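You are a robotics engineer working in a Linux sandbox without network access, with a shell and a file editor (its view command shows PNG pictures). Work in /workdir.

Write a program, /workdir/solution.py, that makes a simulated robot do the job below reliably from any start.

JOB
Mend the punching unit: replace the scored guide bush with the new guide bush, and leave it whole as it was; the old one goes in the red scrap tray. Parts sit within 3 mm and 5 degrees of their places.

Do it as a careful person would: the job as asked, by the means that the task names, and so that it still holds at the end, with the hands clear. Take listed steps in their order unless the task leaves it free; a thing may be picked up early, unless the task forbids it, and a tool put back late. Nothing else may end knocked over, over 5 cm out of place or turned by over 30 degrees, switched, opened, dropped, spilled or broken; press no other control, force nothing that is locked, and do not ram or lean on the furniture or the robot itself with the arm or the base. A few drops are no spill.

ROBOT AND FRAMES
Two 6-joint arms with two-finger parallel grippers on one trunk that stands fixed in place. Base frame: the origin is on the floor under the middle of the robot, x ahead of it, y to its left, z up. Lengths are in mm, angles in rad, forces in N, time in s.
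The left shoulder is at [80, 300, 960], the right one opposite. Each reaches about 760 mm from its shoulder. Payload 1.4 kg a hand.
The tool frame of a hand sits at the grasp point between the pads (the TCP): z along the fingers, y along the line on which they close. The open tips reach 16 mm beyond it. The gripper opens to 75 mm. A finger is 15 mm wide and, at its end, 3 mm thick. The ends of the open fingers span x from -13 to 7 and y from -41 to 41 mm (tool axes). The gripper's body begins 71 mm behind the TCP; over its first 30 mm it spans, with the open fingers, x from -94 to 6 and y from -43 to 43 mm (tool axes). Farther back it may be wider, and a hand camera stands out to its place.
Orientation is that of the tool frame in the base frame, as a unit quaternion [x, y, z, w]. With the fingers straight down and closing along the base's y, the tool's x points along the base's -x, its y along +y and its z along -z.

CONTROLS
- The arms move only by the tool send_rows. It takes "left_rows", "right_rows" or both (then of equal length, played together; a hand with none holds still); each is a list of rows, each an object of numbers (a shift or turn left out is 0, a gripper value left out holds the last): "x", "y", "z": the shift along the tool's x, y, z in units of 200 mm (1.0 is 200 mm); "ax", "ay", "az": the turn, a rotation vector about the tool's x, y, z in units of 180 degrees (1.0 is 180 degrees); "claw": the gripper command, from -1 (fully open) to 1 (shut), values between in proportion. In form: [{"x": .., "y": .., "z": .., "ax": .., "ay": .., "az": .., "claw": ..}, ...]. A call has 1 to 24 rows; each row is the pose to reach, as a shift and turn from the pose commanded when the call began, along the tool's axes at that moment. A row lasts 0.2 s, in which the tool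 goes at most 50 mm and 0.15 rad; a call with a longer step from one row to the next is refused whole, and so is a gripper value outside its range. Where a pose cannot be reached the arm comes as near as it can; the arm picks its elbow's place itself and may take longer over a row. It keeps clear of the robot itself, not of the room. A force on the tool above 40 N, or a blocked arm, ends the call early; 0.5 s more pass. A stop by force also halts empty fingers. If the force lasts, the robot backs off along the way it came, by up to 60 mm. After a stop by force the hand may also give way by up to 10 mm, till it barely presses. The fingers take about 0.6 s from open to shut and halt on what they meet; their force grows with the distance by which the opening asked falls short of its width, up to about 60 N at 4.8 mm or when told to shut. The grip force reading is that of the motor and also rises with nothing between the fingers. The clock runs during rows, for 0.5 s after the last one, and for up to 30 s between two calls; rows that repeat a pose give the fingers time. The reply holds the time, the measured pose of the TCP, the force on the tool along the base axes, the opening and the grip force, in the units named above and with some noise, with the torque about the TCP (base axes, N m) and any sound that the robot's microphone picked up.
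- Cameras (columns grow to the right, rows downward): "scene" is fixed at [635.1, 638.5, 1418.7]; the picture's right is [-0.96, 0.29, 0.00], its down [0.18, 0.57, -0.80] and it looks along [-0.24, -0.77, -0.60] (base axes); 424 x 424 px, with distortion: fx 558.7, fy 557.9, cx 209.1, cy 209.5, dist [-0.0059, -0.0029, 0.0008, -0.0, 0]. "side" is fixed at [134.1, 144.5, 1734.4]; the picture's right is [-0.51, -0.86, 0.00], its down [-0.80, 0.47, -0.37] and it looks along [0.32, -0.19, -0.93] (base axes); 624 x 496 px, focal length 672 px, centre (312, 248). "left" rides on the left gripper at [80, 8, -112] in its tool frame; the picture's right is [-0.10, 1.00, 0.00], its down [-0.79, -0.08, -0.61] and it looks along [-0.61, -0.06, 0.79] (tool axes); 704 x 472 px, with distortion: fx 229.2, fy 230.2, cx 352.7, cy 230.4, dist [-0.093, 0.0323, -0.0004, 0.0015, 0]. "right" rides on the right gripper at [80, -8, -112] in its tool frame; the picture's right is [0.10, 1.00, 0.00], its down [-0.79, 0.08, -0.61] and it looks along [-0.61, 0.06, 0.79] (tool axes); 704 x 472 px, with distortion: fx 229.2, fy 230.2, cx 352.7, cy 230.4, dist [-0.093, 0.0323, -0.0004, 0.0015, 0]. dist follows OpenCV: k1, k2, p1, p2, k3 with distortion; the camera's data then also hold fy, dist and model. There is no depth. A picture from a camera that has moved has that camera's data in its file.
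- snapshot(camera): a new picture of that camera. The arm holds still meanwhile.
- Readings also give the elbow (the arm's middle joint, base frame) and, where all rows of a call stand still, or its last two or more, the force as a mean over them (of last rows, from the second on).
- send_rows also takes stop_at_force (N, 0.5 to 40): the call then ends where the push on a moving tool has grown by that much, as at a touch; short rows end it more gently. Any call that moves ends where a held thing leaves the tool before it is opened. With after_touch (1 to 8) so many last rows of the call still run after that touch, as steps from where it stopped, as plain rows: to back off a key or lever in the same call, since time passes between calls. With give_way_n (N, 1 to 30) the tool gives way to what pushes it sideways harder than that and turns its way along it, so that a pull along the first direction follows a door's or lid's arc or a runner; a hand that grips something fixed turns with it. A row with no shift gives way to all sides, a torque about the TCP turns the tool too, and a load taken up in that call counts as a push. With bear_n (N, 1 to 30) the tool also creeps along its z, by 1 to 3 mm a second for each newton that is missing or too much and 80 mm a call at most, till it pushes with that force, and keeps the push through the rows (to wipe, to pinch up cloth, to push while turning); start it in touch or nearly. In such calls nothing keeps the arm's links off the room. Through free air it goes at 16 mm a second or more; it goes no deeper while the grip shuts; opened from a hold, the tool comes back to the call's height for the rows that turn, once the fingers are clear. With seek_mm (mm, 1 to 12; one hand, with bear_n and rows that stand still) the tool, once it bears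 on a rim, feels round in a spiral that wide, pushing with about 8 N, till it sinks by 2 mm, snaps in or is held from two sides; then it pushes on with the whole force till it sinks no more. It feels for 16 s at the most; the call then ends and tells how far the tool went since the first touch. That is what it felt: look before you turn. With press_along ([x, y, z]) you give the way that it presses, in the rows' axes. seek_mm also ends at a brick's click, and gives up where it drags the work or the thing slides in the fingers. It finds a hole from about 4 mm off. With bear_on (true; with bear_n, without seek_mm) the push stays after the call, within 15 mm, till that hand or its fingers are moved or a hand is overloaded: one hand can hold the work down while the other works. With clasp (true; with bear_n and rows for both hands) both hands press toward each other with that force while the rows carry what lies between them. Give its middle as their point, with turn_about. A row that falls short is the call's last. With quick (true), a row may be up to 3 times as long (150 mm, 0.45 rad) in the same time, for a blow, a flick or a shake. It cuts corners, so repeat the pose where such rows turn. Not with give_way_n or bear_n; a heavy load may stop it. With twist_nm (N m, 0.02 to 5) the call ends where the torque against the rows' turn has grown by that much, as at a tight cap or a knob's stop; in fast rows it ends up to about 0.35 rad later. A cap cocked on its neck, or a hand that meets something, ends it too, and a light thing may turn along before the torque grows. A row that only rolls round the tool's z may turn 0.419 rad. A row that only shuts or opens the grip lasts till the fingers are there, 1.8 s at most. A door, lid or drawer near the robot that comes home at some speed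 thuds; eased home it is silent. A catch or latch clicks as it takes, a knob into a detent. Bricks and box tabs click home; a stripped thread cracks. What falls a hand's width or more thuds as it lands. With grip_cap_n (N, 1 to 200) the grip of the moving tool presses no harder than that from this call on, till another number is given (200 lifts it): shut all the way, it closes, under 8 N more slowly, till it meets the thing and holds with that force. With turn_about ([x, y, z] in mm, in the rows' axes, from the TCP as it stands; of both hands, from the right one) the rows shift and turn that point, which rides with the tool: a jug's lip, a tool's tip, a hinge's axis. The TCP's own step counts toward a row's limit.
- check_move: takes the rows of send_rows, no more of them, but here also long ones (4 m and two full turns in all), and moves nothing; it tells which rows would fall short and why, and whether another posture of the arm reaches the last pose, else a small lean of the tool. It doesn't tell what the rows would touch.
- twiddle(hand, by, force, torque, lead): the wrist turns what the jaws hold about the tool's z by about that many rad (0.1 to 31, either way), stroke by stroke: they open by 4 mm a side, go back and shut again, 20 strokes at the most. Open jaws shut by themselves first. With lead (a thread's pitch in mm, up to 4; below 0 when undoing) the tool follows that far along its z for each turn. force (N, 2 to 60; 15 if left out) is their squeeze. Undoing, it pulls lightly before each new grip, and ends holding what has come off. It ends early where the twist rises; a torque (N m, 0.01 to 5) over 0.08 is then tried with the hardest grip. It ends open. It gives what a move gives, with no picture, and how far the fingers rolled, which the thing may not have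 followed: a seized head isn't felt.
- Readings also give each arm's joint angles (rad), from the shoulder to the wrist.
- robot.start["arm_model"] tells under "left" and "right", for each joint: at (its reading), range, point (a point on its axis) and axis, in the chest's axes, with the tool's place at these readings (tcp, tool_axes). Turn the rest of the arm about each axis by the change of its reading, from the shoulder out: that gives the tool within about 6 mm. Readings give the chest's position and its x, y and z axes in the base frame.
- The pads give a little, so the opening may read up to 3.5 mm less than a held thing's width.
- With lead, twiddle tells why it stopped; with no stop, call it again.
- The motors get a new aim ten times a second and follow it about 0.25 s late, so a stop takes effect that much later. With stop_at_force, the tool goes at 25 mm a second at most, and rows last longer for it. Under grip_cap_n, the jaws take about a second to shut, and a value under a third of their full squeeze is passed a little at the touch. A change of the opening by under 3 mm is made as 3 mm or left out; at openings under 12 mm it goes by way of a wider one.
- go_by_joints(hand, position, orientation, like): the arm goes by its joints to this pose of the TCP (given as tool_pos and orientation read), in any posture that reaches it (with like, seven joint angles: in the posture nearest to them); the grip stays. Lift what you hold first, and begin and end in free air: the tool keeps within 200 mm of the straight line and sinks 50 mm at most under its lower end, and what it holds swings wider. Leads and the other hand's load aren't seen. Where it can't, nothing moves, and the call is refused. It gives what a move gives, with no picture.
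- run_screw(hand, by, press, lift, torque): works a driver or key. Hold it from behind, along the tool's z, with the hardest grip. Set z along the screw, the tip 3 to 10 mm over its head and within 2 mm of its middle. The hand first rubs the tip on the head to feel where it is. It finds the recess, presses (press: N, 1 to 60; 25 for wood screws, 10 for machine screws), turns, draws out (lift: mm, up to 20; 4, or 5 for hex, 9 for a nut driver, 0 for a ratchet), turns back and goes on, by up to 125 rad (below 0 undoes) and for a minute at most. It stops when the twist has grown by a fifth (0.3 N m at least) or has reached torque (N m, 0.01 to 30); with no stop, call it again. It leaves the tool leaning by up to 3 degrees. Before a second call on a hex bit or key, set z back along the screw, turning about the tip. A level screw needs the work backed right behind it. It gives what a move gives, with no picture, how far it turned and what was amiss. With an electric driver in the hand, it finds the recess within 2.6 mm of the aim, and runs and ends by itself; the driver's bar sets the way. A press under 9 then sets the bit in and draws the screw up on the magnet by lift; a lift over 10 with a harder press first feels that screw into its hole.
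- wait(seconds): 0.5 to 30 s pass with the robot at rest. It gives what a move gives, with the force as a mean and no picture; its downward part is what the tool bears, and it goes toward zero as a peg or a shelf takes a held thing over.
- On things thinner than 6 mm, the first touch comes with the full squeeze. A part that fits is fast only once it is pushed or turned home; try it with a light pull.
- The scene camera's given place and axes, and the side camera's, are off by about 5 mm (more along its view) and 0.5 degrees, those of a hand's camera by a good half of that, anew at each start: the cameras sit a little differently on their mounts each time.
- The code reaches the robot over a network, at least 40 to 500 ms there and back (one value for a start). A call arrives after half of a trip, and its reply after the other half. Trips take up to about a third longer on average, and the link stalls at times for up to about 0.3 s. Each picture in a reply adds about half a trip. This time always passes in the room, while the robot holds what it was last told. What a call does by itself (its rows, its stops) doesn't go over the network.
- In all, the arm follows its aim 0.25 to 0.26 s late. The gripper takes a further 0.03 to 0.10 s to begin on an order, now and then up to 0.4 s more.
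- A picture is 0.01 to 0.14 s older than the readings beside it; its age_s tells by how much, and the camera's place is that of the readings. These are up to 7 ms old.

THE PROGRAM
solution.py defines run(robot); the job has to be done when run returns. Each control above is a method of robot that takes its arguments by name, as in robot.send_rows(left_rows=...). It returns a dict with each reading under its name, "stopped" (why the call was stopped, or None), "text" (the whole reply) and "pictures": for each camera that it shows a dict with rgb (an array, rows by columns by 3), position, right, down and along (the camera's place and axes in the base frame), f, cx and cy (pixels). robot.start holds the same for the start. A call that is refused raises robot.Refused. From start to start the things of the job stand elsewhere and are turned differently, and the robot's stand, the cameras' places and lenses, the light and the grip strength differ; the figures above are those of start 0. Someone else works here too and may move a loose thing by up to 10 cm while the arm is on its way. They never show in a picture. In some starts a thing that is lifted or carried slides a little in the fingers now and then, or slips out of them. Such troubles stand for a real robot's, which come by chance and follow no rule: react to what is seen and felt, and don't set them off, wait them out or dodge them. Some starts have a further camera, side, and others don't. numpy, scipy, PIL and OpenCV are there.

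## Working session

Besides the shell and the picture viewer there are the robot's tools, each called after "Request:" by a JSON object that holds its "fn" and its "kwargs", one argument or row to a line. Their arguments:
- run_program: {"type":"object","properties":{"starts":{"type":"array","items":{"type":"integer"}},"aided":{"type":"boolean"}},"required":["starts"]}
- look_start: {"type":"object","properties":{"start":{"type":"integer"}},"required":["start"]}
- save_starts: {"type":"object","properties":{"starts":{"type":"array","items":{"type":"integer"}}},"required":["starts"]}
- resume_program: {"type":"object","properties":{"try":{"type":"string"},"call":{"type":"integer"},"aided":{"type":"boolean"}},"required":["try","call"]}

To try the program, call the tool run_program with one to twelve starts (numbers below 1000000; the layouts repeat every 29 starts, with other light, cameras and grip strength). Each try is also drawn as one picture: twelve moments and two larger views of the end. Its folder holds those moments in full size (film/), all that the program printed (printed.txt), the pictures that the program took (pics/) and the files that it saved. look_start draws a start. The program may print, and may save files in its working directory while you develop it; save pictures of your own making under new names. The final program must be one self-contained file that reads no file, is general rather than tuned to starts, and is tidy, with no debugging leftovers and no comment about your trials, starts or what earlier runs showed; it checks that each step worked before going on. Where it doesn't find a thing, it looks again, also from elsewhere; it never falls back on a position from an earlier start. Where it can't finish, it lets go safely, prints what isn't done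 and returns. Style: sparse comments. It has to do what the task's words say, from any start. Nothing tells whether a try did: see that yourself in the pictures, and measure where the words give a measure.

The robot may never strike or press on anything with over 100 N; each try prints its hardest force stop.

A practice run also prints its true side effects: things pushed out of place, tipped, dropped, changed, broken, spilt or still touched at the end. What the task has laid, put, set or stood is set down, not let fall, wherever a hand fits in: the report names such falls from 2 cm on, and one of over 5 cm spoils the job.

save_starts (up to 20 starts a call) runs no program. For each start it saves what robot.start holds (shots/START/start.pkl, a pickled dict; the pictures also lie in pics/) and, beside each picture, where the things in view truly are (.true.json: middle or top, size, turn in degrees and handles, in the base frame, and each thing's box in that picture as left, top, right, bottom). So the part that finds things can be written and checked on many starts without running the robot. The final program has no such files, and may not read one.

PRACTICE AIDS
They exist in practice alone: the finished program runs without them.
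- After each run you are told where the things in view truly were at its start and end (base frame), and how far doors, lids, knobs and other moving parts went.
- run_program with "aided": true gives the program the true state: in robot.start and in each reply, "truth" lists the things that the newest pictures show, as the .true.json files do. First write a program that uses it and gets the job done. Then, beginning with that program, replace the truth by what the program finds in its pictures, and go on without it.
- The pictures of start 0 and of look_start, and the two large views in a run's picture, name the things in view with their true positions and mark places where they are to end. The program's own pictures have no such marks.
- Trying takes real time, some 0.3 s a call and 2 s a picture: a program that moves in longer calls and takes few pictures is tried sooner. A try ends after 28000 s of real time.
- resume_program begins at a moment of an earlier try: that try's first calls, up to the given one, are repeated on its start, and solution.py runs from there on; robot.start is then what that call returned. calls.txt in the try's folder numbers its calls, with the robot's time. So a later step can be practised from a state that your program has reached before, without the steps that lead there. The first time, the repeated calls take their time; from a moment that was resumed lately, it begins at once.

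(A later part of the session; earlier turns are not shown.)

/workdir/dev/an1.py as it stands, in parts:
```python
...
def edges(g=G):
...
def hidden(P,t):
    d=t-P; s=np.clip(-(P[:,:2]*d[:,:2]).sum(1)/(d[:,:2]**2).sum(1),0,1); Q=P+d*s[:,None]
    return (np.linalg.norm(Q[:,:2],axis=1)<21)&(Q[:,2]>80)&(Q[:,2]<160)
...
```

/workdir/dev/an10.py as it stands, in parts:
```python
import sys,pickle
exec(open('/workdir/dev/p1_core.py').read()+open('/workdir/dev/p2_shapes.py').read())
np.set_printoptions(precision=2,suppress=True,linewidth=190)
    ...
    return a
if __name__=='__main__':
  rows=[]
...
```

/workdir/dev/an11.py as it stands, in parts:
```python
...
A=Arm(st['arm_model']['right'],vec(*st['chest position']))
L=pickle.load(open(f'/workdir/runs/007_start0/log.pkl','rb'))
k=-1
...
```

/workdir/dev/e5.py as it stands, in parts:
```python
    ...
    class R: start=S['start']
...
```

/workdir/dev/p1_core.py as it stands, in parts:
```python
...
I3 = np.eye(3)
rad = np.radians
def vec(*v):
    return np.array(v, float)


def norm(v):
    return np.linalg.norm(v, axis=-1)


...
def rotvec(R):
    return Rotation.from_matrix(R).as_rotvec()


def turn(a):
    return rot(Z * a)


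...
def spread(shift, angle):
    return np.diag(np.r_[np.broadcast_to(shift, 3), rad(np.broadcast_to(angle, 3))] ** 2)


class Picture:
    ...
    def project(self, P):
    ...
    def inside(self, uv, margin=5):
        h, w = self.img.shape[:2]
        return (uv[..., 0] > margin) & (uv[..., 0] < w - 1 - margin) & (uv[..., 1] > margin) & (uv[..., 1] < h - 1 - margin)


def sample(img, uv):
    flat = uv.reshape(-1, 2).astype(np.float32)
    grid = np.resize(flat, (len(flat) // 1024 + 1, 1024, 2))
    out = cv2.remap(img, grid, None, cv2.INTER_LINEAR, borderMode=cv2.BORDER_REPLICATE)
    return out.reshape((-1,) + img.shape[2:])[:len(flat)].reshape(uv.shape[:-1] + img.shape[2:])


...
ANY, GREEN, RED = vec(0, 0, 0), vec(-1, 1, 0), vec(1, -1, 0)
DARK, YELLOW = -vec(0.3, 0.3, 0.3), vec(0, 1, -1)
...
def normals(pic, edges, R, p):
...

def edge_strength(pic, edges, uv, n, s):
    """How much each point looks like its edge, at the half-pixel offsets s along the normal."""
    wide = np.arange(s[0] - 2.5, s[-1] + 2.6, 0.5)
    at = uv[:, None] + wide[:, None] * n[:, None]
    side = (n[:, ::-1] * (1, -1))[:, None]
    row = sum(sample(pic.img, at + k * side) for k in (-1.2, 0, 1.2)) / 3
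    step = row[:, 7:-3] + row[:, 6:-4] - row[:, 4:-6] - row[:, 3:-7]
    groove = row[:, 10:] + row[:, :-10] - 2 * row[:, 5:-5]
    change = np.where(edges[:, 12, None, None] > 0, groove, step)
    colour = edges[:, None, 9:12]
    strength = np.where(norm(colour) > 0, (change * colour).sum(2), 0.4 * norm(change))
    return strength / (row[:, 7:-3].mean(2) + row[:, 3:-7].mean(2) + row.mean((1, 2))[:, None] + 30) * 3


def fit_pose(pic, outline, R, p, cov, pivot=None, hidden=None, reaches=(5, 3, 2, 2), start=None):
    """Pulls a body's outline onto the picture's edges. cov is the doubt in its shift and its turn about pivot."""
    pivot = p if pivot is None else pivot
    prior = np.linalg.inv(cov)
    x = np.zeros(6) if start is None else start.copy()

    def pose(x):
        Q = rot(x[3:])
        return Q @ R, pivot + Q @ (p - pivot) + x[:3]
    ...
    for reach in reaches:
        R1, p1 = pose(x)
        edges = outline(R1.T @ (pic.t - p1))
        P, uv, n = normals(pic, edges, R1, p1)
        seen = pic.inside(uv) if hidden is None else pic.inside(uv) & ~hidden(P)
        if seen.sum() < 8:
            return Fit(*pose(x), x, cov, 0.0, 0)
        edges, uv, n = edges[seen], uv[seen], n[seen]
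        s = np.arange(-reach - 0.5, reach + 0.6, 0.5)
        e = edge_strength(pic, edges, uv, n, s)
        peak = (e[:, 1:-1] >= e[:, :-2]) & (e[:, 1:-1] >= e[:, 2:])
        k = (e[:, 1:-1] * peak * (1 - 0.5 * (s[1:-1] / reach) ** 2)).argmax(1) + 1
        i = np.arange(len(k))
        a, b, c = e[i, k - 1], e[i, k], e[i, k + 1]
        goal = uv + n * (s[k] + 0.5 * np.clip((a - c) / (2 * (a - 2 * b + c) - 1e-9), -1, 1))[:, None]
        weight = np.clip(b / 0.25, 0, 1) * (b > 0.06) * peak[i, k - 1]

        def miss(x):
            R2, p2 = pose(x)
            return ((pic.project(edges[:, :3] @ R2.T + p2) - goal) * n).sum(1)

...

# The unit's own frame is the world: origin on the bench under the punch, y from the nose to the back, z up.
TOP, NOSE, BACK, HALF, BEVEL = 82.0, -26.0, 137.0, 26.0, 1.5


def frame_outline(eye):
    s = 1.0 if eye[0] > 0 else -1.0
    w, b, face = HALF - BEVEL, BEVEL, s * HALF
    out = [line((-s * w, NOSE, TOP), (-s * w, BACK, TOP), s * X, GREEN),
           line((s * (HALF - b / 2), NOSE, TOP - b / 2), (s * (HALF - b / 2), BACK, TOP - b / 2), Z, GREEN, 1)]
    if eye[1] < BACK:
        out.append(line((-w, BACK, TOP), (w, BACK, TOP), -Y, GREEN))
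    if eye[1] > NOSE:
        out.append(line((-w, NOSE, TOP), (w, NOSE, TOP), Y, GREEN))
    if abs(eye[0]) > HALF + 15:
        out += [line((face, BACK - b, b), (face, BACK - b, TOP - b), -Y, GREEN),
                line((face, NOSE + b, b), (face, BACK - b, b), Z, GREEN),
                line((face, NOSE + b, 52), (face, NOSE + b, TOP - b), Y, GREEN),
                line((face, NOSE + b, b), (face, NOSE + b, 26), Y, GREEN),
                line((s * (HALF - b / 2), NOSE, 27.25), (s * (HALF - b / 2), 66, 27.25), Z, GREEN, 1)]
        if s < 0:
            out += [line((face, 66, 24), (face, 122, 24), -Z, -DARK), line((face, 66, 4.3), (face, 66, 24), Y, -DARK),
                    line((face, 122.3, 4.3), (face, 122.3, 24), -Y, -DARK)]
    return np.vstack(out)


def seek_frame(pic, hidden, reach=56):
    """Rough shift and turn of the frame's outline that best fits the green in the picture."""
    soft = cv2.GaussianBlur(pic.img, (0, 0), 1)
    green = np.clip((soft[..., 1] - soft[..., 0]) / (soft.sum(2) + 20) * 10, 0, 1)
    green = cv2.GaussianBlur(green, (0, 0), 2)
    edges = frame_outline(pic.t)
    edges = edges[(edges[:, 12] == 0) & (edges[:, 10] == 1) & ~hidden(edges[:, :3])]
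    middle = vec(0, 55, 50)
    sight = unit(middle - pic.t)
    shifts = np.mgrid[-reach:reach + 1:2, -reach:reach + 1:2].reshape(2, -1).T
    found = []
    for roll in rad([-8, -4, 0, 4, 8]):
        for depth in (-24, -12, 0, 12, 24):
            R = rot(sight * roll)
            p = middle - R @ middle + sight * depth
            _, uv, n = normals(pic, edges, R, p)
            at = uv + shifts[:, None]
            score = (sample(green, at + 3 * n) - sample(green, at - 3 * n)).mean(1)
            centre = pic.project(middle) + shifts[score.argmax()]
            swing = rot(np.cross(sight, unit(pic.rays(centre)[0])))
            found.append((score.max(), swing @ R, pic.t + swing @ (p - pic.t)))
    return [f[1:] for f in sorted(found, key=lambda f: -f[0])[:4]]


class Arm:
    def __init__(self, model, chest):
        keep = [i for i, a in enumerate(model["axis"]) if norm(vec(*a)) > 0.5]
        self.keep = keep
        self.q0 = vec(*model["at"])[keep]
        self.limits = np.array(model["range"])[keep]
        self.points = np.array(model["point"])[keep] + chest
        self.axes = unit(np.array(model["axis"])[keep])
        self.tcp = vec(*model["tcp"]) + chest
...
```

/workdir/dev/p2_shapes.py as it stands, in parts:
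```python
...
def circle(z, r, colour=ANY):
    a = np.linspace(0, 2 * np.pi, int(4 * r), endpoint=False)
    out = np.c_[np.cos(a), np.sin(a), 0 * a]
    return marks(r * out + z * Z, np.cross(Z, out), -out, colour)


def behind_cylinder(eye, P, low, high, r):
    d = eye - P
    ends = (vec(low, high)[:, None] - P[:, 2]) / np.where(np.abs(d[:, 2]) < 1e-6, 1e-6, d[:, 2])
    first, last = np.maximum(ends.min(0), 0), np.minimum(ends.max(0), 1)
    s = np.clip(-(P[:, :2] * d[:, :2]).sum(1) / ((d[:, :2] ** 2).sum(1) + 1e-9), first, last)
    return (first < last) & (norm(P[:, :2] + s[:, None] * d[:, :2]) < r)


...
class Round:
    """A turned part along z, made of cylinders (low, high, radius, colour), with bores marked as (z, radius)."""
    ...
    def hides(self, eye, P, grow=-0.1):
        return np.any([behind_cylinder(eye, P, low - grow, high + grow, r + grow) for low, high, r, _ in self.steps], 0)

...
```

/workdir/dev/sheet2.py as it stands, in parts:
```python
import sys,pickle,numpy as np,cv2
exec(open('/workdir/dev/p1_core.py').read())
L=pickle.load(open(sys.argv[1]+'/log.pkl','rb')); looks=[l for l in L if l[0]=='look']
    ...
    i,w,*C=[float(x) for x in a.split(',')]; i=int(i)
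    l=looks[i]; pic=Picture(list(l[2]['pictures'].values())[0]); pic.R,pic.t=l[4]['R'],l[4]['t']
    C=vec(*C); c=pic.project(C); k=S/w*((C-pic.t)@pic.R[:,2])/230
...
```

View /tmp/v.png

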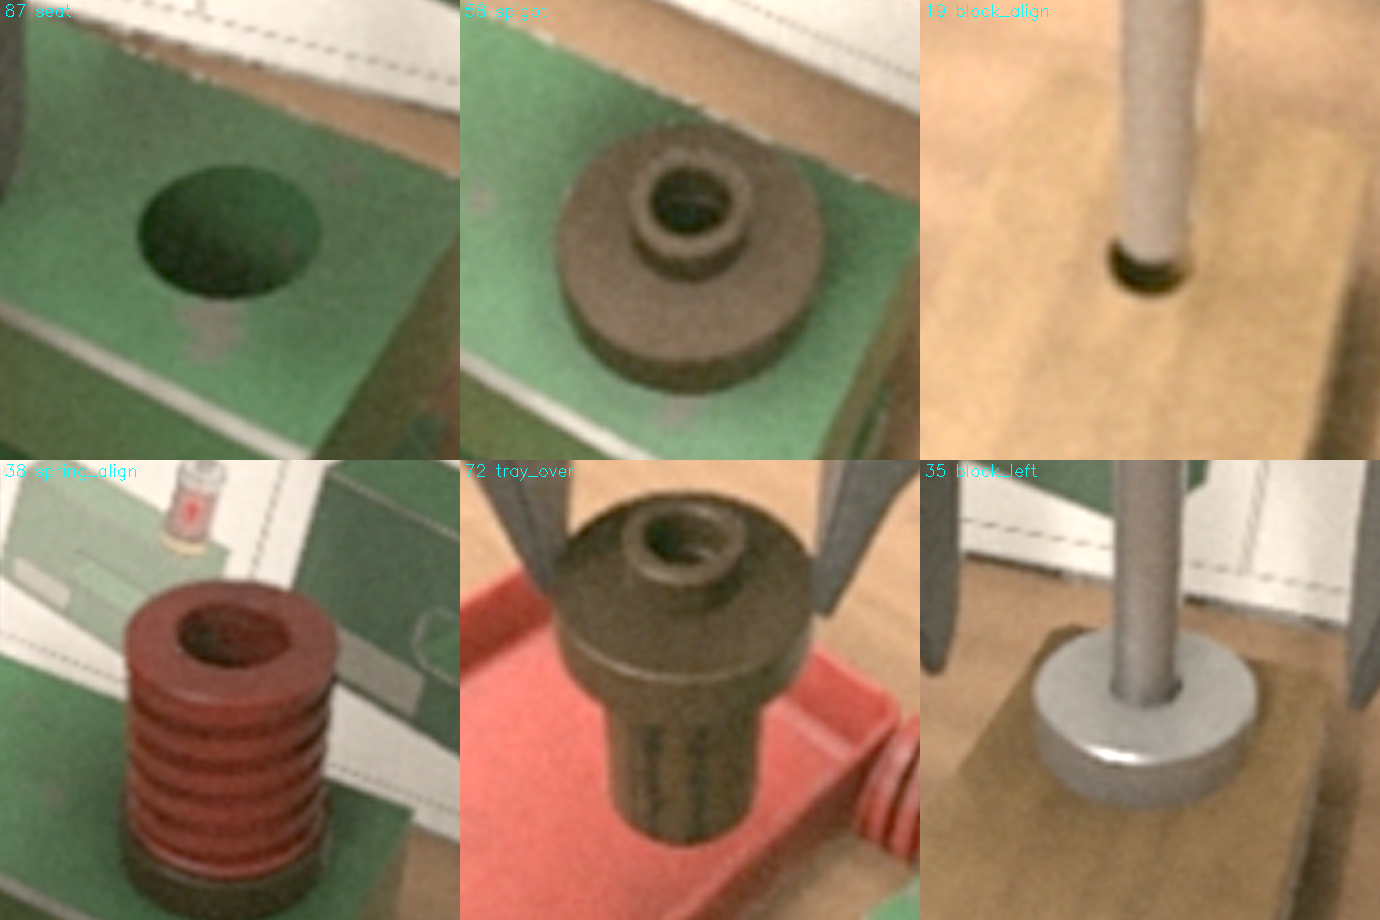

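```bash
cd /workdir && cat > dev/an12.py <<'E'
import sys,pickle
exec(open('/workdir/dev/p1_core.py').read()+open('/workdir/dev/p2_shapes.py').read())
np.set_printoptions(precision=2,suppress=True,linewidth=190)
L=pickle.load(open('/workdir/runs/007_start0/log.pkl','rb')); looks=[l for l in L if l[0]=='look']
def P_(i):
    l=looks[i]; pic=Picture(list(l[2]['pictures'].values())[0]); pic.R,pic.t=l[4]['R'],l[4]['t']; return pic
def dims(name,shape,views,zmin=-1e9,fixz=()):
    rows=[];comps={};offs=[]
    for vi,(i,p) in enumerate(views):
        pic=P_(i); p=vec(*p)
        hid=lambda P:P[:,2]<zmin
        f=fit_pose(pic,shape.outline,I3,p,spread((3,3,.01),.01),None,hid,(6,4,2,2)); offs.append(f.p[:2])
        E=shape.outline(pic.t-f.p); P,uv,n=normals(pic,E,I3,f.p); ok=pic.inside(uv)&~hid(P); E,P,uv,n=E[ok],P[ok],uv[ok],n[ok]
        s=np.arange(-2.5,2.6,.5); e=edge_strength(pic,E,uv,n,s); k=e[:,1:-1].argmax(1)+1; j=np.arange(len(k)); a,b,c=e[j,k-1],e[j,k],e[j,k+1]
        d=s[k]+.5*np.clip((a-c)/(2*(a-2*b+c)-1e-9),-1,1); w=np.clip(b/.25,0,1)*(b>.06)*(b>=a)*(b>=c)
        g=lambda v:((pic.project(P+.1*v)-uv)*n).sum(1)*10
        gx,gy,gz,gr=g(X),g(Y),g(Z),g(-E[:,6:9])
        for m in j:
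            key=('side' if abs(E[m,5])>.5 else round(E[m,2],1),round(norm(E[m,:2]),1)); ci=comps.setdefault(key,len(comps))
            rows.append((vi,ci,gx[m],gy[m],gr[m],gz[m]*(key[0]!='side'),d[m],w[m]))
    nv=len(views); A=np.zeros((len(rows),2*nv+2*len(comps))); R=np.array(rows)
    for m,(vi,ci,gx,gy,gr,gz,d,w) in enumerate(rows): A[m,2*vi:2*vi+2]=gx,gy; A[m,2*nv+2*ci:2*nv+2*ci+2]=gr,gz
    pr=np.r_[np.full(2*nv,.1),np.ravel([(.1,1e4 if k[0] in fixz else .5) for k in comps])]; x=np.zeros(A.shape[1])
    for _ in range(6):
        w=R[:,7]/(1+((A@x-R[:,6])/.6)**2); Hm=A.T@(A*w[:,None])+np.diag(pr); x=np.linalg.solve(Hm,A.T@(w*R[:,6]))
    print(name,'xy',np.array(offs).ravel())
    for k,ci in comps.items(): print('   ',k,'-> r %.2f dz %.2f  weight %.2f'%(k[1]+x[2*nv+2*ci],x[2*nv+2*ci+1],w[R[:,1]==ci].mean()))
class Holes(Round):
    def __init__(s,z,r): s.E=circle(z,r,DARK)
    def outline(s,eye): return s.E
if __name__=='__main__':
  dims('seat',Holes(0,12.5),[(i,(0,0,82)) for i in (85,86,87,102,103,104,116)],fixz=(0,))
  BUSH = Round([(0, 38, 12, ANY), (38, 48, 18, ANY), (48, 55, 7.5, ANY)], [(55, 5.5)])
  dims('old',BUSH,[(i,(0,0,44)) for i in (58,59,60,61,62)],81.9,fixz=(48,))
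  dims('new',BUSH,[(i,(-68,-37,0)) for i in (1,15,33,34,35,36,62,64)],fixz=(48,))
  dims('spring',Round([(0, 34, 15.8, RED)], [(34, 8.5)]),[(i,(0,0,92)) for i in (37,38,39,15,33)]+[(i,(2,106,82)) for i in (56,57)],fixz=(34,))
  PUNCH = Round([(0, 80, 5, ANY), (80, 90, 17, ANY), (90, 102.5, 11, DARK), (102.5, 104, 9.5, DARK)])
  dims('punch',PUNCH,[(i,(0,0,46)) for i in (0,1,2,3,4,5)],125.9,fixz=(90,))
  dims('small',Holes(0,5.7),[(i,(14,-93,30)) for i in (0,1,13,14,15,2,3)],fixz=(0,))
  dims('parked',Round([(30,40,17,ANY),(40,96,5,ANY),(96,108.5,11,DARK),(108.5,110,9.5,DARK)]),[(i,(15,-92,0)) for i in (34,35,36,37,38,58)],fixz=(40,))
E
python3 dev/an12.py
```

```text
seat xy [0.33 0.26 0.45 0.35 0.46 0.27 0.45 0.07 0.53 0.13 0.58 0.26 0.45 0.27]
    (np.float64(0.0), np.float64(12.5)) -> r 11.95 dz -0.00  weight 0.96
old xy [0.03 0.15 0.05 0.58 0.17 0.26 0.12 0.35 0.   0.4 ]
    (np.float64(38.0), np.float64(18.0)) -> r 17.45 dz 0.59  weight 0.91
    (np.float64(48.0), np.float64(18.0)) -> r 17.78 dz -0.00  weight 0.63
    (np.float64(48.0), np.float64(7.5)) -> r 7.16 dz 0.00  weight 0.72
    (np.float64(55.0), np.float64(7.5)) -> r 7.40 dz 0.11  weight 0.43
    (np.float64(55.0), np.float64(5.5)) -> r 5.39 dz 0.83  weight 0.65
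    ('side', np.float64(18.0)) -> r 17.49 dz 0.00  weight 0.56
    ('side', np.float64(7.5)) -> r 7.60 dz 0.00  weight 0.45
new xy [-67.85 -36.33 -68.31 -36.49 -68.24 -36.02 -68.24 -35.92 -68.44 -36.15 -68.11 -36.2  -68.87 -36.37 -68.8  -36.43]
    (np.float64(0.0), np.float64(12.0)) -> r 11.52 dz -0.02  weight 0.21
    (np.float64(38.0), np.float64(18.0)) -> r 17.64 dz 0.27  weight 0.47
    (np.float64(48.0), np.float64(18.0)) -> r 17.74 dz -0.00  weight 0.85
    (np.float64(48.0), np.float64(7.5)) -> r 7.72 dz 0.00  weight 0.53
    (np.float64(55.0), np.float64(7.5)) -> r 7.60 dz -0.21  weight 0.41
    (np.float64(55.0), np.float64(5.5)) -> r 5.14 dz -0.21  weight 0.77
    ('side', np.float64(18.0)) -> r 17.59 dz 0.00  weight 0.60
    ('side', np.float64(7.5)) -> r 7.42 dz 0.00  weight 0.34
    ('side', np.float64(12.0)) -> r 11.74 dz 0.00  weight 0.56
spring xy [ -1.12  -0.86  -1.09  -0.51  -0.72  -0.23  -0.6   -1.11   1.49   2.35   1.35 105.02   1.1  104.24]
    (np.float64(0.0), np.float64(15.8)) -> r 15.90 dz 1.19  weight 0.75
    (np.float64(34.0), np.float64(15.8)) -> r 15.85 dz -0.00  weight 0.70
    (np.float64(34.0), np.float64(8.5)) -> r 8.09 dz 0.00  weight 0.75
    ('side', np.float64(15.8)) -> r 15.63 dz 0.00  weight 0.51
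punch xy [-0.88 -0.93 -0.28 -1.53 -0.62 -0.75  0.16 -0.3   0.08 -0.27  0.15 -0.27]
    (np.float64(80.0), np.float64(17.0)) -> r 16.65 dz -0.35  weight 0.60
    (np.float64(90.0), np.float64(17.0)) -> r 16.52 dz -0.00  weight 0.51
    (np.float64(90.0), np.float64(11.0)) -> r 10.36 dz 0.00  weight 0.86
    (np.float64(102.5), np.float64(11.0)) -> r 10.69 dz -1.07  weight 0.60
    (np.float64(104.0), np.float64(9.5)) -> r 9.22 dz -0.48  weight 0.67
    ('side', np.float64(17.0)) -> r 16.69 dz 0.00  weight 0.59
    ('side', np.float64(11.0)) -> r 10.43 dz 0.00  weight 0.91
small xy [ 13.4  -91.78  13.46 -92.18  13.53 -92.01  13.44 -91.71  13.72 -92.53  13.45 -92.21  13.14 -92.16]
    (np.float64(0.0), np.float64(5.7)) -> r 5.56 dz 0.00  weight 0.95
parked xy [ 14.78 -91.55  14.56 -92.01  15.04 -91.54  14.79 -91.51  14.76 -91.85  14.95 -91.51]
    (np.float64(30.0), np.float64(17.0)) -> r 16.39 dz 0.25  weight 0.40
    (np.float64(40.0), np.float64(17.0)) -> r 16.90 dz 0.00  weight 0.82
    (np.float64(40.0), np.float64(5.0)) -> r 5.50 dz 0.00  weight 0.80
    (np.float64(96.0), np.float64(11.0)) -> r 10.48 dz 0.03  weight 0.85
    (np.float64(108.5), np.float64(11.0)) -> r 10.71 dz -1.08  weight 0.59
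    (np.float64(110.0), np.float64(9.5)) -> r 9.26 dz -0.39  weight 0.48
    ('side', np.float64(17.0)) -> r 16.56 dz 0.00  weight 0.61
    ('side', np.float64(5.0)) -> r 4.87 dz 0.00  weight 0.57
    ('side', np.float64(11.0)) -> r 10.65 dz 0.00  weight 0.83
```

```bash
cd /workdir && cat > dev/an13.py <<'E'
__name__='x'
exec(open('/workdir/dev/an12.py').read())
import io,contextlib
P0=P_
for g in (1,2.2,3):
    def P_(i):
        pic=P0(i); pic.img=(400*(pic.img/160)**g).astype(np.float32) if g>1 else pic.img; return pic
    print('gamma',g); buf=io.StringIO()
    with contextlib.redirect_stdout(buf):
        dims('seat',Holes(0,12.3),[(i,(0,0,82)) for i in (85,86,87,102,103,104,116)],fixz=(0,))
        BUSH = Round([(0, 38, 12, ANY), (38, 48, 18, ANY), (48, 55, 7.5, ANY)], [(55, 5.5)])
        dims('old',BUSH,[(i,(0,0,44)) for i in (58,59,60,61,62)],81.9,fixz=(48,))
        dims('new',BUSH,[(i,(-68,-37,0)) for i in (1,15,33,34,35,36,62,64)],fixz=(48,))
        dims('parked',Round([(30,40,17,ANY),(40,96,5,ANY),(96,108,11,DARK),(108,110,9.5,DARK)]),[(i,(15,-92,0)) for i in (34,35,36,37,38,58)],fixz=(40,))
    for l in buf.getvalue().split('\n'):
        if '->' in l: print(l.replace('np.float64','').replace('(','').replace(')','').replace(' ','').split('dz')[0].replace('->r',':'),end='  ')
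        elif l: print('\n ',l.split()[0],end=' ')
    print()
E
python3 dev/an13.py
```

```text
gamma 1

  seat 0.0,12.3:11.95  
  old 38.0,18.0:17.45  48.0,18.0:17.78  48.0,7.5:7.16  55.0,7.5:7.40  55.0,5.5:5.39  'side',18.0:17.49  'side',7.5:7.60  
  new 0.0,12.0:11.52  38.0,18.0:17.64  48.0,18.0:17.74  48.0,7.5:7.72  55.0,7.5:7.60  55.0,5.5:5.14  'side',18.0:17.59  'side',7.5:7.42  'side',12.0:11.74  
  parked 30.0,17.0:16.39  40.0,17.0:16.90  40.0,5.0:5.50  96.0,11.0:10.48  108.0,11.0:10.70  110.0,9.5:9.26  'side',17.0:16.56  'side',5.0:4.87  'side',11.0:10.65  
gamma 2.2

  seat 0.0,12.3:12.12  
  old 38.0,18.0:17.65  48.0,18.0:17.80  48.0,7.5:7.45  55.0,7.5:7.39  55.0,5.5:5.80  'side',18.0:17.59  'side',7.5:7.66  
  new 0.0,12.0:11.43  38.0,18.0:17.72  48.0,18.0:17.67  48.0,7.5:7.77  55.0,7.5:7.55  55.0,5.5:5.36  'side',18.0:17.51  'side',7.5:7.42  'side',12.0:11.89  
  parked 30.0,17.0:16.42  40.0,17.0:16.82  40.0,5.0:5.56  96.0,11.0:10.64  108.0,11.0:10.81  110.0,9.5:9.33  'side',17.0:16.49  'side',5.0:4.93  'side',11.0:10.82  
gamma 3

  seat 0.0,12.3:12.24  
  old 38.0,18.0:17.86  48.0,18.0:17.83  48.0,7.5:7.73  55.0,7.5:7.41  55.0,5.5:5.94  'side',18.0:17.75  'side',7.5:7.80  
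  new 0.0,12.0:11.55  38.0,18.0:17.76  48.0,18.0:17.61  48.0,7.5:7.82  55.0,7.5:7.53  55.0,5.5:5.45  'side',18.0:17.48  'side',7.5:7.38  'side',12.0:11.94  
  parked 30.0,17.0:16.48  40.0,17.0:16.76  40.0,5.0:5.62  96.0,11.0:10.75  108.0,11.0:10.88  110.0,9.5:9.40  'side',17.0:16.43  'side',5.0:4.97  'side',11.0:10.91  
```

```bash
cd /workdir
python3 - <<'E'
s=open('/workdir/dev/p1_core.py').read()
a=s.index('def edge_strength'); b=s.index('def fit_pose')
s=s[:a]+'''def find_edges(pic, edges, uv, n, reach):
    """Offset along the normal, and weight, of the picture's edge that best suits each point."""
    s = np.arange(-reach - 1.5, reach + 1.6, 0.5)
    at = uv[:, None] + np.arange(s[0] - 2.5, s[-1] + 2.6, 0.5)[:, None] * n[:, None]
    side = (n[:, ::-1] * (1, -1))[:, None]
    row = sum(sample(pic.img, at + k * side) for k in (-1.2, 0, 1.2)) / 3
    colour = edges[:, None, 9:12]

    def response(row):
        step = row[:, 7:-3] + row[:, 6:-4] - row[:, 4:-6] - row[:, 3:-7]
        groove = row[:, 10:] + row[:, :-10] - 2 * row[:, 5:-5]
        change = np.where(edges[:, 12, None, None] > 0, groove, step)
        return np.where(norm(colour) > 0, (change * colour).sum(2), 0.4 * norm(change))

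    e = 3 * response(row) / (row[:, 7:-3].mean(2) + row[:, 3:-7].mean(2) + row.mean((1, 2))[:, None] + 30)
    peaks = e[:, 3:-3] * (e[:, 3:-3] >= e[:, 2:-4]) * (e[:, 3:-3] >= e[:, 4:-2])
    i, k = np.arange(len(uv)), (peaks * (1 - 0.5 * (s[3:-3] / reach) ** 2)).argmax(1)
    weight = np.clip(peaks[i, k] / 0.25, 0, 1) * (peaks[i, k] > 0.06)
    # Blur shifts an edge toward its dark side, except in linear light.
    e = response((row / 255) ** 2.2)
    k = k + 1 + e[i[:, None], k[:, None] + np.arange(1, 6)].argmax(1)
    a, b, c = e[i, k - 1], e[i, k], e[i, k + 1]
    return s[k] + 0.5 * np.clip((a - c) / (2 * np.minimum(a - 2 * b + c, -1e-9)), -0.5, 0.5), weight


'''+s[b:]
a=s.index("        s = np.arange(-reach - 0.5"); b=s.index("        def miss(x)")
s=s[:a]+'''        offset, weight = find_edges(pic, edges, uv, n, reach)
        goal = uv + n * offset[:, None]

'''+s[b:]
open('/workdir/dev/p1_core.py','w').write(s)
E
cat > dev/an14.py <<'E'
import sys,pickle
exec(open('/workdir/dev/p1_core.py').read()+open('/workdir/dev/p2_shapes.py').read())
np.set_printoptions(precision=2,suppress=True,linewidth=190)
# residual of every frame line (mm along its inward direction), over runs
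def lines(eye):
    global line
    out=[]; old=line
    def rec(*a,**k): m=old(*a,**k); out.append((a[:3],m)); return m
    line=rec; frame_outline(eye); line=old; return out
for run in ('007_start0','006_start7','006_start0'):
    L=pickle.load(open(f'/workdir/runs/{run}/log.pkl','rb')); looks=[l for l in L if l[0]=='look']
    res={}; xs=[]
    for l in (looks[:64:2]+looks[85:88] if run[2]=='7' else looks[:13]+looks[13::8]):
        pic=Picture(l[2]['pictures']['right']); pic.R,pic.t=l[4]['R'],l[4]['t']
        hid=lambda P:behind_cylinder(pic.t,P,82,150,20)
        f=fit_pose(pic,frame_outline,I3,np.zeros(3),spread(3,1),vec(0,0,82),hid,(3,2,2)); xs.append(np.r_[f.x[:3],np.degrees(f.x[3:]),f.share])
        for j,(a,E) in enumerate(lines(pic.t)):
            P,uv,n=normals(pic,E,f.R,f.p); ok=pic.inside(uv)&~hid(P)
            if ok.sum()<4: continue
            o,w=find_edges(pic,E[ok],uv[ok],n[ok],2); g=((pic.project(P+.1*E[:,6:9])-uv)*n).sum(1)[ok]*10
            if (w>0).sum()>3: res.setdefault(str(tuple(map(float,a[0])))+str(tuple(map(float,a[1]))),[]).append((np.median(o[w>0]),np.median((o/g)[w>0]),w.mean()))
    print(run,np.mean(xs,0),np.std(xs,0))
    for k,v in res.items(): print('   ',k,np.mean(v,0),np.std(v,0)[0].round(2),len(v))
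E
python3 dev/an14.py
```

```text
007_start0 [-0.62 -0.47  1.07 -0.25  0.13 -0.16  0.93] [0.34 0.6  0.62 0.17 0.13 0.08 0.05]
    (24.5, -26.0, 82.0)(24.5, 137.0, 82.0) [-0.24 -0.3   0.87] 0.17 35
    (-25.25, -26.0, 81.25)(-25.25, 137.0, 81.25) [-0.05 -0.09  0.97] 0.03 35
    (-24.5, 137.0, 82.0)(24.5, 137.0, 82.0) [ 0.07 -0.02  0.91] 0.25 35
    (-26.0, 135.5, 1.5)(-26.0, 135.5, 80.5) [0.02 0.03 1.  ] 0.09 35
    (-26.0, -24.5, 1.5)(-26.0, 135.5, 1.5) [-0.21 -0.51  0.93] 0.09 35
    (-26.0, -24.5, 52.0)(-26.0, -24.5, 80.5) [0.   0.01 1.  ] 0.15 30
    (-26.0, -24.5, 1.5)(-26.0, -24.5, 26.0) [0.29 0.3  0.91] 0.16 26
    (-25.25, -26.0, 27.25)(-25.25, 66.0, 27.25) [0.22 0.39 0.97] 0.09 35
    (-26.0, 66.0, 24.0)(-26.0, 122.0, 24.0) [0.1 0.1 1. ] 0.22 35
    (-26.0, 66.0, 4.3)(-26.0, 66.0, 24.0) [0.   0.01 1.  ] 0.05 35
    (-26.0, 122.3, 4.3)(-26.0, 122.3, 24.0) [0.18 0.32 1.  ] 0.2 35
    (-24.5, -26.0, 82.0)(24.5, -26.0, 82.0) [0.15 0.05 1.  ] 0.14 6
006_start7 [-0.58 -0.31  1.23 -0.18  0.13 -0.11  0.98] [0.33 0.26 0.69 0.23 0.1  0.11 0.03]
    (24.5, -26.0, 82.0)(24.5, 137.0, 82.0) [-0.37 -0.45  0.92] 0.13 25
    (-25.25, -26.0, 81.25)(-25.25, 137.0, 81.25) [-0.07 -0.13  0.95] 0.05 25
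    (-24.5, 137.0, 82.0)(24.5, 137.0, 82.0) [0.24 0.32 1.  ] 0.14 25
    (-26.0, 135.5, 1.5)(-26.0, 135.5, 80.5) [-0.05 -0.12  1.  ] 0.09 25
    (-26.0, -24.5, 1.5)(-26.0, 135.5, 1.5) [-0.25 -0.64  0.91] 0.12 25
    (-26.0, -24.5, 52.0)(-26.0, -24.5, 80.5) [-0.08  0.03  1.  ] 0.41 20
    (-26.0, -24.5, 1.5)(-26.0, -24.5, 26.0) [-0.04 -0.07  0.92] 0.26 10
    (-25.25, -26.0, 27.25)(-25.25, 66.0, 27.25) [0.31 0.61 0.97] 0.09 25
    (-26.0, 66.0, 24.0)(-26.0, 122.0, 24.0) [0.05 0.05 1.  ] 0.19 25
    (-26.0, 66.0, 4.3)(-26.0, 66.0, 24.0) [0.13 0.16 1.  ] 0.09 25
    (-26.0, 122.3, 4.3)(-26.0, 122.3, 24.0) [0.26 0.45 1.  ] 0.15 25
    (-24.5, -26.0, 82.0)(24.5, -26.0, 82.0) [0.41 0.18 0.94] 0.24 16
006_start0 [-0.31 -0.22  0.57  0.01  0.15 -0.02  0.96] [0.26 0.21 0.54 0.25 0.13 0.11 0.03]
    (24.5, -26.0, 82.0)(24.5, 137.0, 82.0) [-0.32 -0.38  0.97] 0.12 25
    (-25.25, -26.0, 81.25)(-25.25, 137.0, 81.25) [-0.07 -0.12  0.97] 0.05 25
    (-24.5, 137.0, 82.0)(24.5, 137.0, 82.0) [0.17 0.23 1.  ] 0.11 25
    (-26.0, 135.5, 1.5)(-26.0, 135.5, 80.5) [-0.04 -0.09  1.  ] 0.1 25
    (-26.0, -24.5, 1.5)(-26.0, 135.5, 1.5) [-0.37 -0.93  0.93] 0.19 25
    (-26.0, -24.5, 52.0)(-26.0, -24.5, 80.5) [-0.16 -0.03  1.  ] 0.36 20
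    (-26.0, -24.5, 1.5)(-26.0, -24.5, 26.0) [0.27 0.27 0.97] 0.15 9
    (-25.25, -26.0, 27.25)(-25.25, 66.0, 27.25) [0.29 0.57 0.99] 0.09 25
    (-26.0, 66.0, 24.0)(-26.0, 122.0, 24.0) [0.04 0.02 1.  ] 0.18 25
    (-26.0, 66.0, 4.3)(-26.0, 66.0, 24.0) [0.08 0.1  1.  ] 0.08 25
    (-26.0, 122.3, 4.3)(-26.0, 122.3, 24.0) [0.32 0.56 1.  ] 0.14 25
    (-24.5, -26.0, 82.0)(24.5, -26.0, 82.0) [0.33 0.16 0.99] 0.18 16
```

```bash
cd /workdir && python3 - <<'E'
s=open('/workdir/dev/p1_core.py').read()
a=s.index("# The unit's own frame"); b=s.index('class Arm')
frame=s[a:b]
s=s[:a]+'''def sweep(pic, outline, spots, yaws=(0.0,), blur=1.0, hidden=None):
    """Scores the outline standing at each spot and yaw; yields (score, R, p), best first and well apart."""
    soft = cv2.GaussianBlur(np.log(pic.img + 12), (0, 0), blur)
    gx, gy = (cv2.Sobel(soft, -1, *d) * blur / 4 for d in ((1, 0), (0, 1)))
    spots = spots[pic.inside(pic.project(spots), -20)]
    scores = np.zeros((len(spots), len(yaws)))
    tiles = np.unique(np.floor(spots / 45), axis=0, return_inverse=True)[1].ravel()
    for tile in np.unique(tiles):
        these = tiles == tile
        middle = spots[these].mean(0)
        for k, yaw in enumerate(yaws):
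            edges = outline(turn(-yaw) @ (pic.t - middle))
            edges = edges[edges[:, 12] == 0]
            edges = edges[::len(edges) // 70 + 1]
            P, _, n = normals(pic, edges, turn(yaw), middle)
            uv = pic.project(P + (spots[these] - middle)[:, None])
            a, b = sample(gx, uv), sample(gy, uv)
            across, along = a * n[:, :1] + b * n[:, 1:], a * n[:, 1:] - b * n[:, :1]
            colour, u, v = edges[:, 9:12], (across ** 2).sum(2), (along ** 2).sum(2)
            gain = (across * colour).sum(2)
            score = np.where(norm(colour) > 0, gain / np.sqrt(gain ** 2 + (along * colour).sum(2) ** 2 + 0.05 ** 2),
                             (u - v) / (u + v + 0.07 ** 2))
            seen = pic.inside(uv, 2) if hidden is None else pic.inside(uv, 2) & ~hidden(P)
            scores[these, k] = (score * seen).sum(1) / np.maximum(seen.sum(1), 0.75 * len(edges))
    while scores.size and scores.max() > 0:
        i, k = np.unravel_index(scores.argmax(), scores.shape)
        yield scores[i, k], turn(yaws[k]), spots[i]
        scores[np.ix_(norm(spots - spots[i]) < 20, np.cos(np.array(yaws) - yaws[k]) > 0.9)] = 0


def grid(centre, reach, step):
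    x, y = (np.arange(-r, r + 0.1, step) for r in np.broadcast_to(reach, 2))
    return centre + np.stack(np.meshgrid(x, y, [0.0]), -1).reshape(-1, 3)


'''+s[b:]
open('/workdir/dev/p1_core.py','w').write(s)
t=open('/workdir/dev/p2_shapes.py').read()
t+='''

# The unit's own frame is the world: origin on the bench under the punch, y from the nose to the back, z up.
TOP, NOSE, BACK, HALF = 82.0, -25.8, 136.8, 26.0


def frame_outline(eye):
    s = 1.0 if eye[0] > 0 else -1.0
    far, rim, face = -s * 24.9, s * 25.25, s * HALF
    out = [line((far, NOSE, TOP), (far, BACK, TOP), s * X, GREEN), line((rim, NOSE, 81.25), (rim, BACK, 81.25), Z, GREEN, 1)]
    if eye[1] < BACK:
        out.append(line((far, BACK, TOP), (-far, BACK, TOP), -Y, GREEN))
    if eye[1] > NOSE:
        out.append(line((far, NOSE, TOP), (-far, NOSE, TOP), Y, GREEN))
    if abs(eye[0]) > HALF + 15:
        out += [line((face, 135.5, 1), (face, 135.5, 80.5), -Y, GREEN), line((face, -24.4, 0.8), (face, 135.5, 0.8), Z, GREEN),
                line((face, -24.5, 52), (face, -24.5, 80.5), Y, GREEN), line((face, -24.3, 1), (face, -24.3, 26), Y, GREEN),
                line((rim, NOSE, 27.7), (rim, 66, 27.7), Z, GREEN, 1)]
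        if s < 0:
            out += [line((face, 66, 24), (face, 122, 24), -Z, -DARK), line((face, 66, 4.3), (face, 66, 24), Y, -DARK),
                    line((face, 121.9, 4.3), (face, 121.9, 24), -Y, -DARK)]
    return np.vstack(out)


'''+frame[frame.index('def seek_frame'):].rstrip()+'\n'
open('/workdir/dev/p2_shapes.py','w').write(t)
E
cat > dev/an15.py <<'E'
import sys,pickle,json,time
exec(open('/workdir/dev/p1_core.py').read()+open('/workdir/dev/p2_shapes.py').read())
np.set_printoptions(precision=2,suppress=True,linewidth=190)
STACK=Round([(82,92,18,ANY),(92,126,15.8,RED),(126,136,17,ANY),(136,150,11,DARK)])
def unit_outline(eye):
    E=frame_outline(eye); S=STACK.outline(eye)
    return np.vstack([E[~STACK.hides(eye,E[:,:3])],S[np.abs(S[:,5])>.5]])
def find_unit(pic):
    soft=cv2.GaussianBlur(pic.img,(0,0),2)
    green=(soft[...,1]-np.maximum(soft[...,0],soft[...,2]))/(soft.sum(2)+20)
    spots=grid(vec(500,0,740),(350,700),8)
    uv=pic.project(spots+Z*60)
    spots=spots[pic.inside(uv)&(sample(cv2.dilate(green,np.ones((9,9))),uv)>0.02)]
    out=[]
    for k,(sc,R,p) in zip(range(6),sweep(pic,unit_outline,spots,rad(np.arange(0,360,10)),2.5)):
        f=fit_pose(pic,frame_outline,R,p,spread(15,4),p+R@vec(0,55,50),lambda P:STACK.hides((pic.t-p)@R,(P-p)@R,2),(8,6,4,3,2))
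        out.append((f.count*f.share,sc,f))
    return sorted(out,key=lambda o:-o[0]),len(spots)
for s in map(int,sys.argv[1:]):
    st=pickle.load(open(f'/workdir/shots/{s}/start.pkl','rb'))
    T={t['name']:t for c in ('scene','side','left','right') for t in (json.load(open(f'/workdir/shots/{s}/pics/000_{c}.true.json'))['things'] if c in st['pictures'] else [])}
    fr=T['punching unit frame']; yaw=rad(fr['yaw']+90); O=vec(*fr['centre'])-turn(yaw)@vec(0,55.5,41); txt=''
    for side in ('left','right'):
        t=time.time(); out,n=find_unit(Picture(st['pictures'][side]))
        txt+=f' | {side[0]} {n} {time.time()-t:.0f}s'
        for c,sc,f in out[:2]: txt+=f'  [{sc:.2f} {f.share:.2f} {f.count} d{norm(f.p-O):.0f} a{np.degrees(norm(rotvec(f.R@turn(-yaw)))):.0f}]'
    print(s,txt,flush=True)
E
(python3 dev/an15.py $(seq 0 2 39) > /tmp/a.txt &  python3 dev/an15.py $(seq 1 2 39) > /tmp/b.txt; wait); sort -n /tmp/a.txt /tmp/b.txt
```

```text
0  | l 1589 11s  [0.79 0.94 245 d16 a1]  [0.66 0.92 244 d16 a1] | r 919 5s  [0.77 0.88 231 d9 a2]  [0.57 0.55 139 d129 a179]
1  | l 1407 9s  [0.46 0.65 173 d41 a7]  [0.44 0.57 159 d68 a3] | r 807 6s  [0.75 0.75 200 d26 a4]  [0.57 0.26 69 d63 a13]
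2  | l 2093 10s  [0.61 0.87 232 d25 a4]  [0.70 0.87 229 d26 a4] | r 1006 5s  [0.77 0.86 228 d21 a3]  [0.48 0.75 174 d108 a178]
3  | l 1015 8s  [0.56 0.63 159 d10 a4]  [0.41 0.51 122 d112 a177] | r 918 6s  [0.73 0.68 181 d26 a7]  [0.56 0.38 90 d165 a165]
4  | l 1101 6s  [0.68 0.92 242 d23 a3]  [0.79 0.91 239 d23 a3] | r 782 5s  [0.71 0.76 201 d14 a3]  [0.54 0.46 105 d131 a176]
5  | l 1097 7s  [0.56 0.66 171 d15 a4]  [0.49 0.53 126 d123 a176] | r 1204 7s  [0.70 0.75 199 d7 a2]  [0.63 0.72 192 d7 a5]
6  | l 1644 10s  [0.64 0.63 165 d11 a2]  [0.51 0.38 89 d232 a178] | r 1953 11s  [0.72 0.69 183 d24 a4]  [0.52 0.43 48 d404 a170]
7  | l 1090 7s  [0.51 0.63 168 d16 a3]  [0.44 0.56 145 d45 a2] | r 1338 10s  [0.72 0.68 182 d18 a4]  [0.51 0.57 145 d153 a178]
8  | l 439 3s  [0.76 0.90 235 d19 a3]  [0.66 0.90 228 d19 a3] | r 778 5s  [0.66 0.66 177 d8 a3]  [0.59 0.56 142 d113 a177]
9  | l 1956 10s  [0.52 0.57 56 d756 a130]  [0.55 0.55 56 d759 a130] | r 3917 18s  [0.58 0.61 127 d691 a8]  [0.60 0.71 71 d938 a177]
10  | l 1406 8s  [0.65 0.72 188 d20 a1]  [0.55 0.57 135 d115 a179] | r 1137 9s  [0.51 0.66 176 d25 a7]  [0.59 0.58 151 d37 a13]
11  | l 584 5s  [0.47 0.37 87 d117 a82]  [0.45 0.46 46 d169 a25] | r 1086 8s  [0.72 0.80 213 d18 a4]  [0.50 0.80 212 d17 a5]
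12  | l 1112 8s  [0.80 0.91 240 d23 a4]  [0.55 0.86 238 d23 a4] | r 880 7s  [0.72 0.80 213 d19 a2]  [0.50 0.78 206 d20 a2]
13  | l 932 6s  [0.50 0.67 165 d19 a2]  [0.50 0.53 126 d126 a179] | r 971 7s  [0.65 0.73 196 d28 a5]  [0.60 0.46 118 d158 a177]
14  | l 872 7s  [0.47 0.52 123 d119 a177]  [0.41 0.37 93 d213 a179] | r 1454 10s  [0.70 0.71 188 d19 a4]  [0.49 0.66 151 d106 a178]
15  | l 984 7s  [0.47 0.59 166 d21 a5]  [0.46 0.52 145 d49 a4] | r 712 4s  [0.56 0.80 216 d13 a6]  [0.71 0.81 215 d13 a6]
16  | l 835 5s  [0.71 0.93 246 d22 a2]  [0.57 0.92 242 d22 a2] | r 772 5s  [0.74 0.80 206 d15 a2]  [0.65 0.51 63 d411 a171]
17  | l 997 6s  [0.43 0.50 141 d33 a4]  [0.52 0.49 54 d540 a165] | r 1084 7s  [0.67 0.67 180 d32 a9]  [0.55 0.46 117 d178 a176]
18  | l 3522 15s  [0.74 0.77 202 d20 a5]  [0.55 0.63 166 d30 a8] | r 3575 15s  [0.56 0.95 111 d4 a3]  [0.43 0.94 111 d4 a3]
19  | l 1034 6s  [0.75 0.95 250 d25 a4]  [0.59 0.94 248 d25 a4] | r 1173 6s  [0.73 0.77 202 d12 a1]  [0.55 0.48 125 d36 a18]
20  | l 2210 14s  [0.46 0.71 188 d21 a4]  [0.49 0.70 186 d21 a4] | r 1885 11s  [0.68 0.74 196 d19 a5]  [0.57 0.62 164 d161 a179]
21  | l 984 6s  [0.60 0.69 181 d13 a3]  [0.43 0.53 126 d112 a178] | r 1312 7s  [0.78 0.86 228 d17 a2]  [0.57 0.85 224 d17 a2]
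22  | l 1876 10s  [0.72 0.91 239 d27 a2]  [0.65 0.92 237 d27 a2] | r 2071 11s  [0.75 0.67 180 d14 a4]  [0.59 0.50 133 d148 a179]
23  | l 978 7s  [0.49 0.44 117 d96 a32]  [0.47 0.36 95 d132 a29] | r 975 6s  [0.52 0.72 192 d9 a7]  [0.67 0.72 189 d10 a7]
24  | l 1222 7s  [0.54 0.88 242 d18 a4]  [0.79 0.89 236 d19 a4] | r 1008 6s  [0.79 0.87 229 d20 a3]  [0.60 0.78 208 d22 a4]
25  | l 1525 9s  [0.73 0.87 228 d17 a4]  [0.59 0.87 227 d17 a4] | r 1413 10s  [0.75 0.77 204 d10 a3]  [0.46 0.58 152 d134 a180]
26  | l 1149 6s  [0.64 0.92 243 d18 a4]  [0.80 0.92 243 d18 a4] | r 1111 6s  [0.63 0.54 143 d145 a172]  [0.57 0.52 138 d149 a174]
27  | l 3872 19s  [0.70 0.80 208 d13 a3]  [0.60 0.57 151 d39 a7] | r 3739 21s  [0.73 0.96 177 d38 a4]  [0.58 0.96 165 d39 a5]
28  | l 1574 9s  [0.61 0.86 236 d46 a7]  [0.76 0.86 228 d46 a7] | r 1097 6s  [0.84 0.79 210 d14 a2]  [0.70 0.72 166 d107 a179]
29  | l 1512 9s  [0.75 0.92 240 d22 a1]  [0.54 0.91 242 d22 a1] | r 1323 11s  [0.73 0.62 165 d12 a2]  [0.61 0.49 124 d116 a178]
30  | l 865 8s  [0.54 0.91 237 d45 a6]  [0.71 0.73 191 d47 a3] | r 735 6s  [0.76 0.72 192 d26 a4]  [0.49 0.53 133 d106 a178]
31  | l 1724 12s  [0.67 0.89 233 d30 a4]  [0.58 0.86 232 d30 a4] | r 1794 15s  [0.65 0.67 177 d24 a2]  [0.45 0.55 140 d102 a172]
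32  | l 609 6s  [0.47 0.69 168 d8 a4]  [0.45 0.51 120 d114 a177] | r 1069 9s  [0.67 0.64 170 d22 a9]  [0.54 0.56 148 d150 a172]
33  | l 1652 13s  [0.71 0.89 232 d14 a2]  [0.79 0.87 227 d13 a2] | r 965 8s  [0.71 0.80 213 d5 a3]  [0.56 0.57 143 d114 a178]
34  | l 2020 17s  [0.70 0.89 232 d18 a3]  [0.75 0.87 231 d18 a3] | r 697 7s  [0.46 0.63 179 d165 a15]  [0.71 0.60 160 d11 a1]
35  | l 1427 14s  [0.67 0.93 243 d21 a1]  [0.83 0.91 244 d21 a1] | r 1168 11s  [0.73 0.70 198 d19 a4]  [0.57 0.62 74 d387 a171]
36  | l 1074 9s  [0.61 0.92 244 d20 a3]  [0.75 0.92 241 d20 a3] | r 853 7s  [0.71 0.72 191 d23 a4]  [0.54 0.70 188 d23 a4]
37  | l 585 5s  [0.41 0.55 131 d130 a178]  [0.44 0.40 111 d37 a14] | r 859 8s  [0.70 0.82 217 d11 a3]  [0.52 0.82 216 d11 a3]
38  | l 1734 14s  [0.56 0.61 61 d763 a130]  [0.51 0.60 60 d756 a130] | r 2148 14s  [0.56 0.65 168 d773 a102]  [0.57 0.44 98 d788 a5]
39  | l 1665 13s  [0.79 0.88 233 d23 a1]  [0.65 0.85 235 d22 a1] | r 774 8s  [0.64 0.62 166 d18 a4]  [0.55 0.43 46 d30 a76]
```

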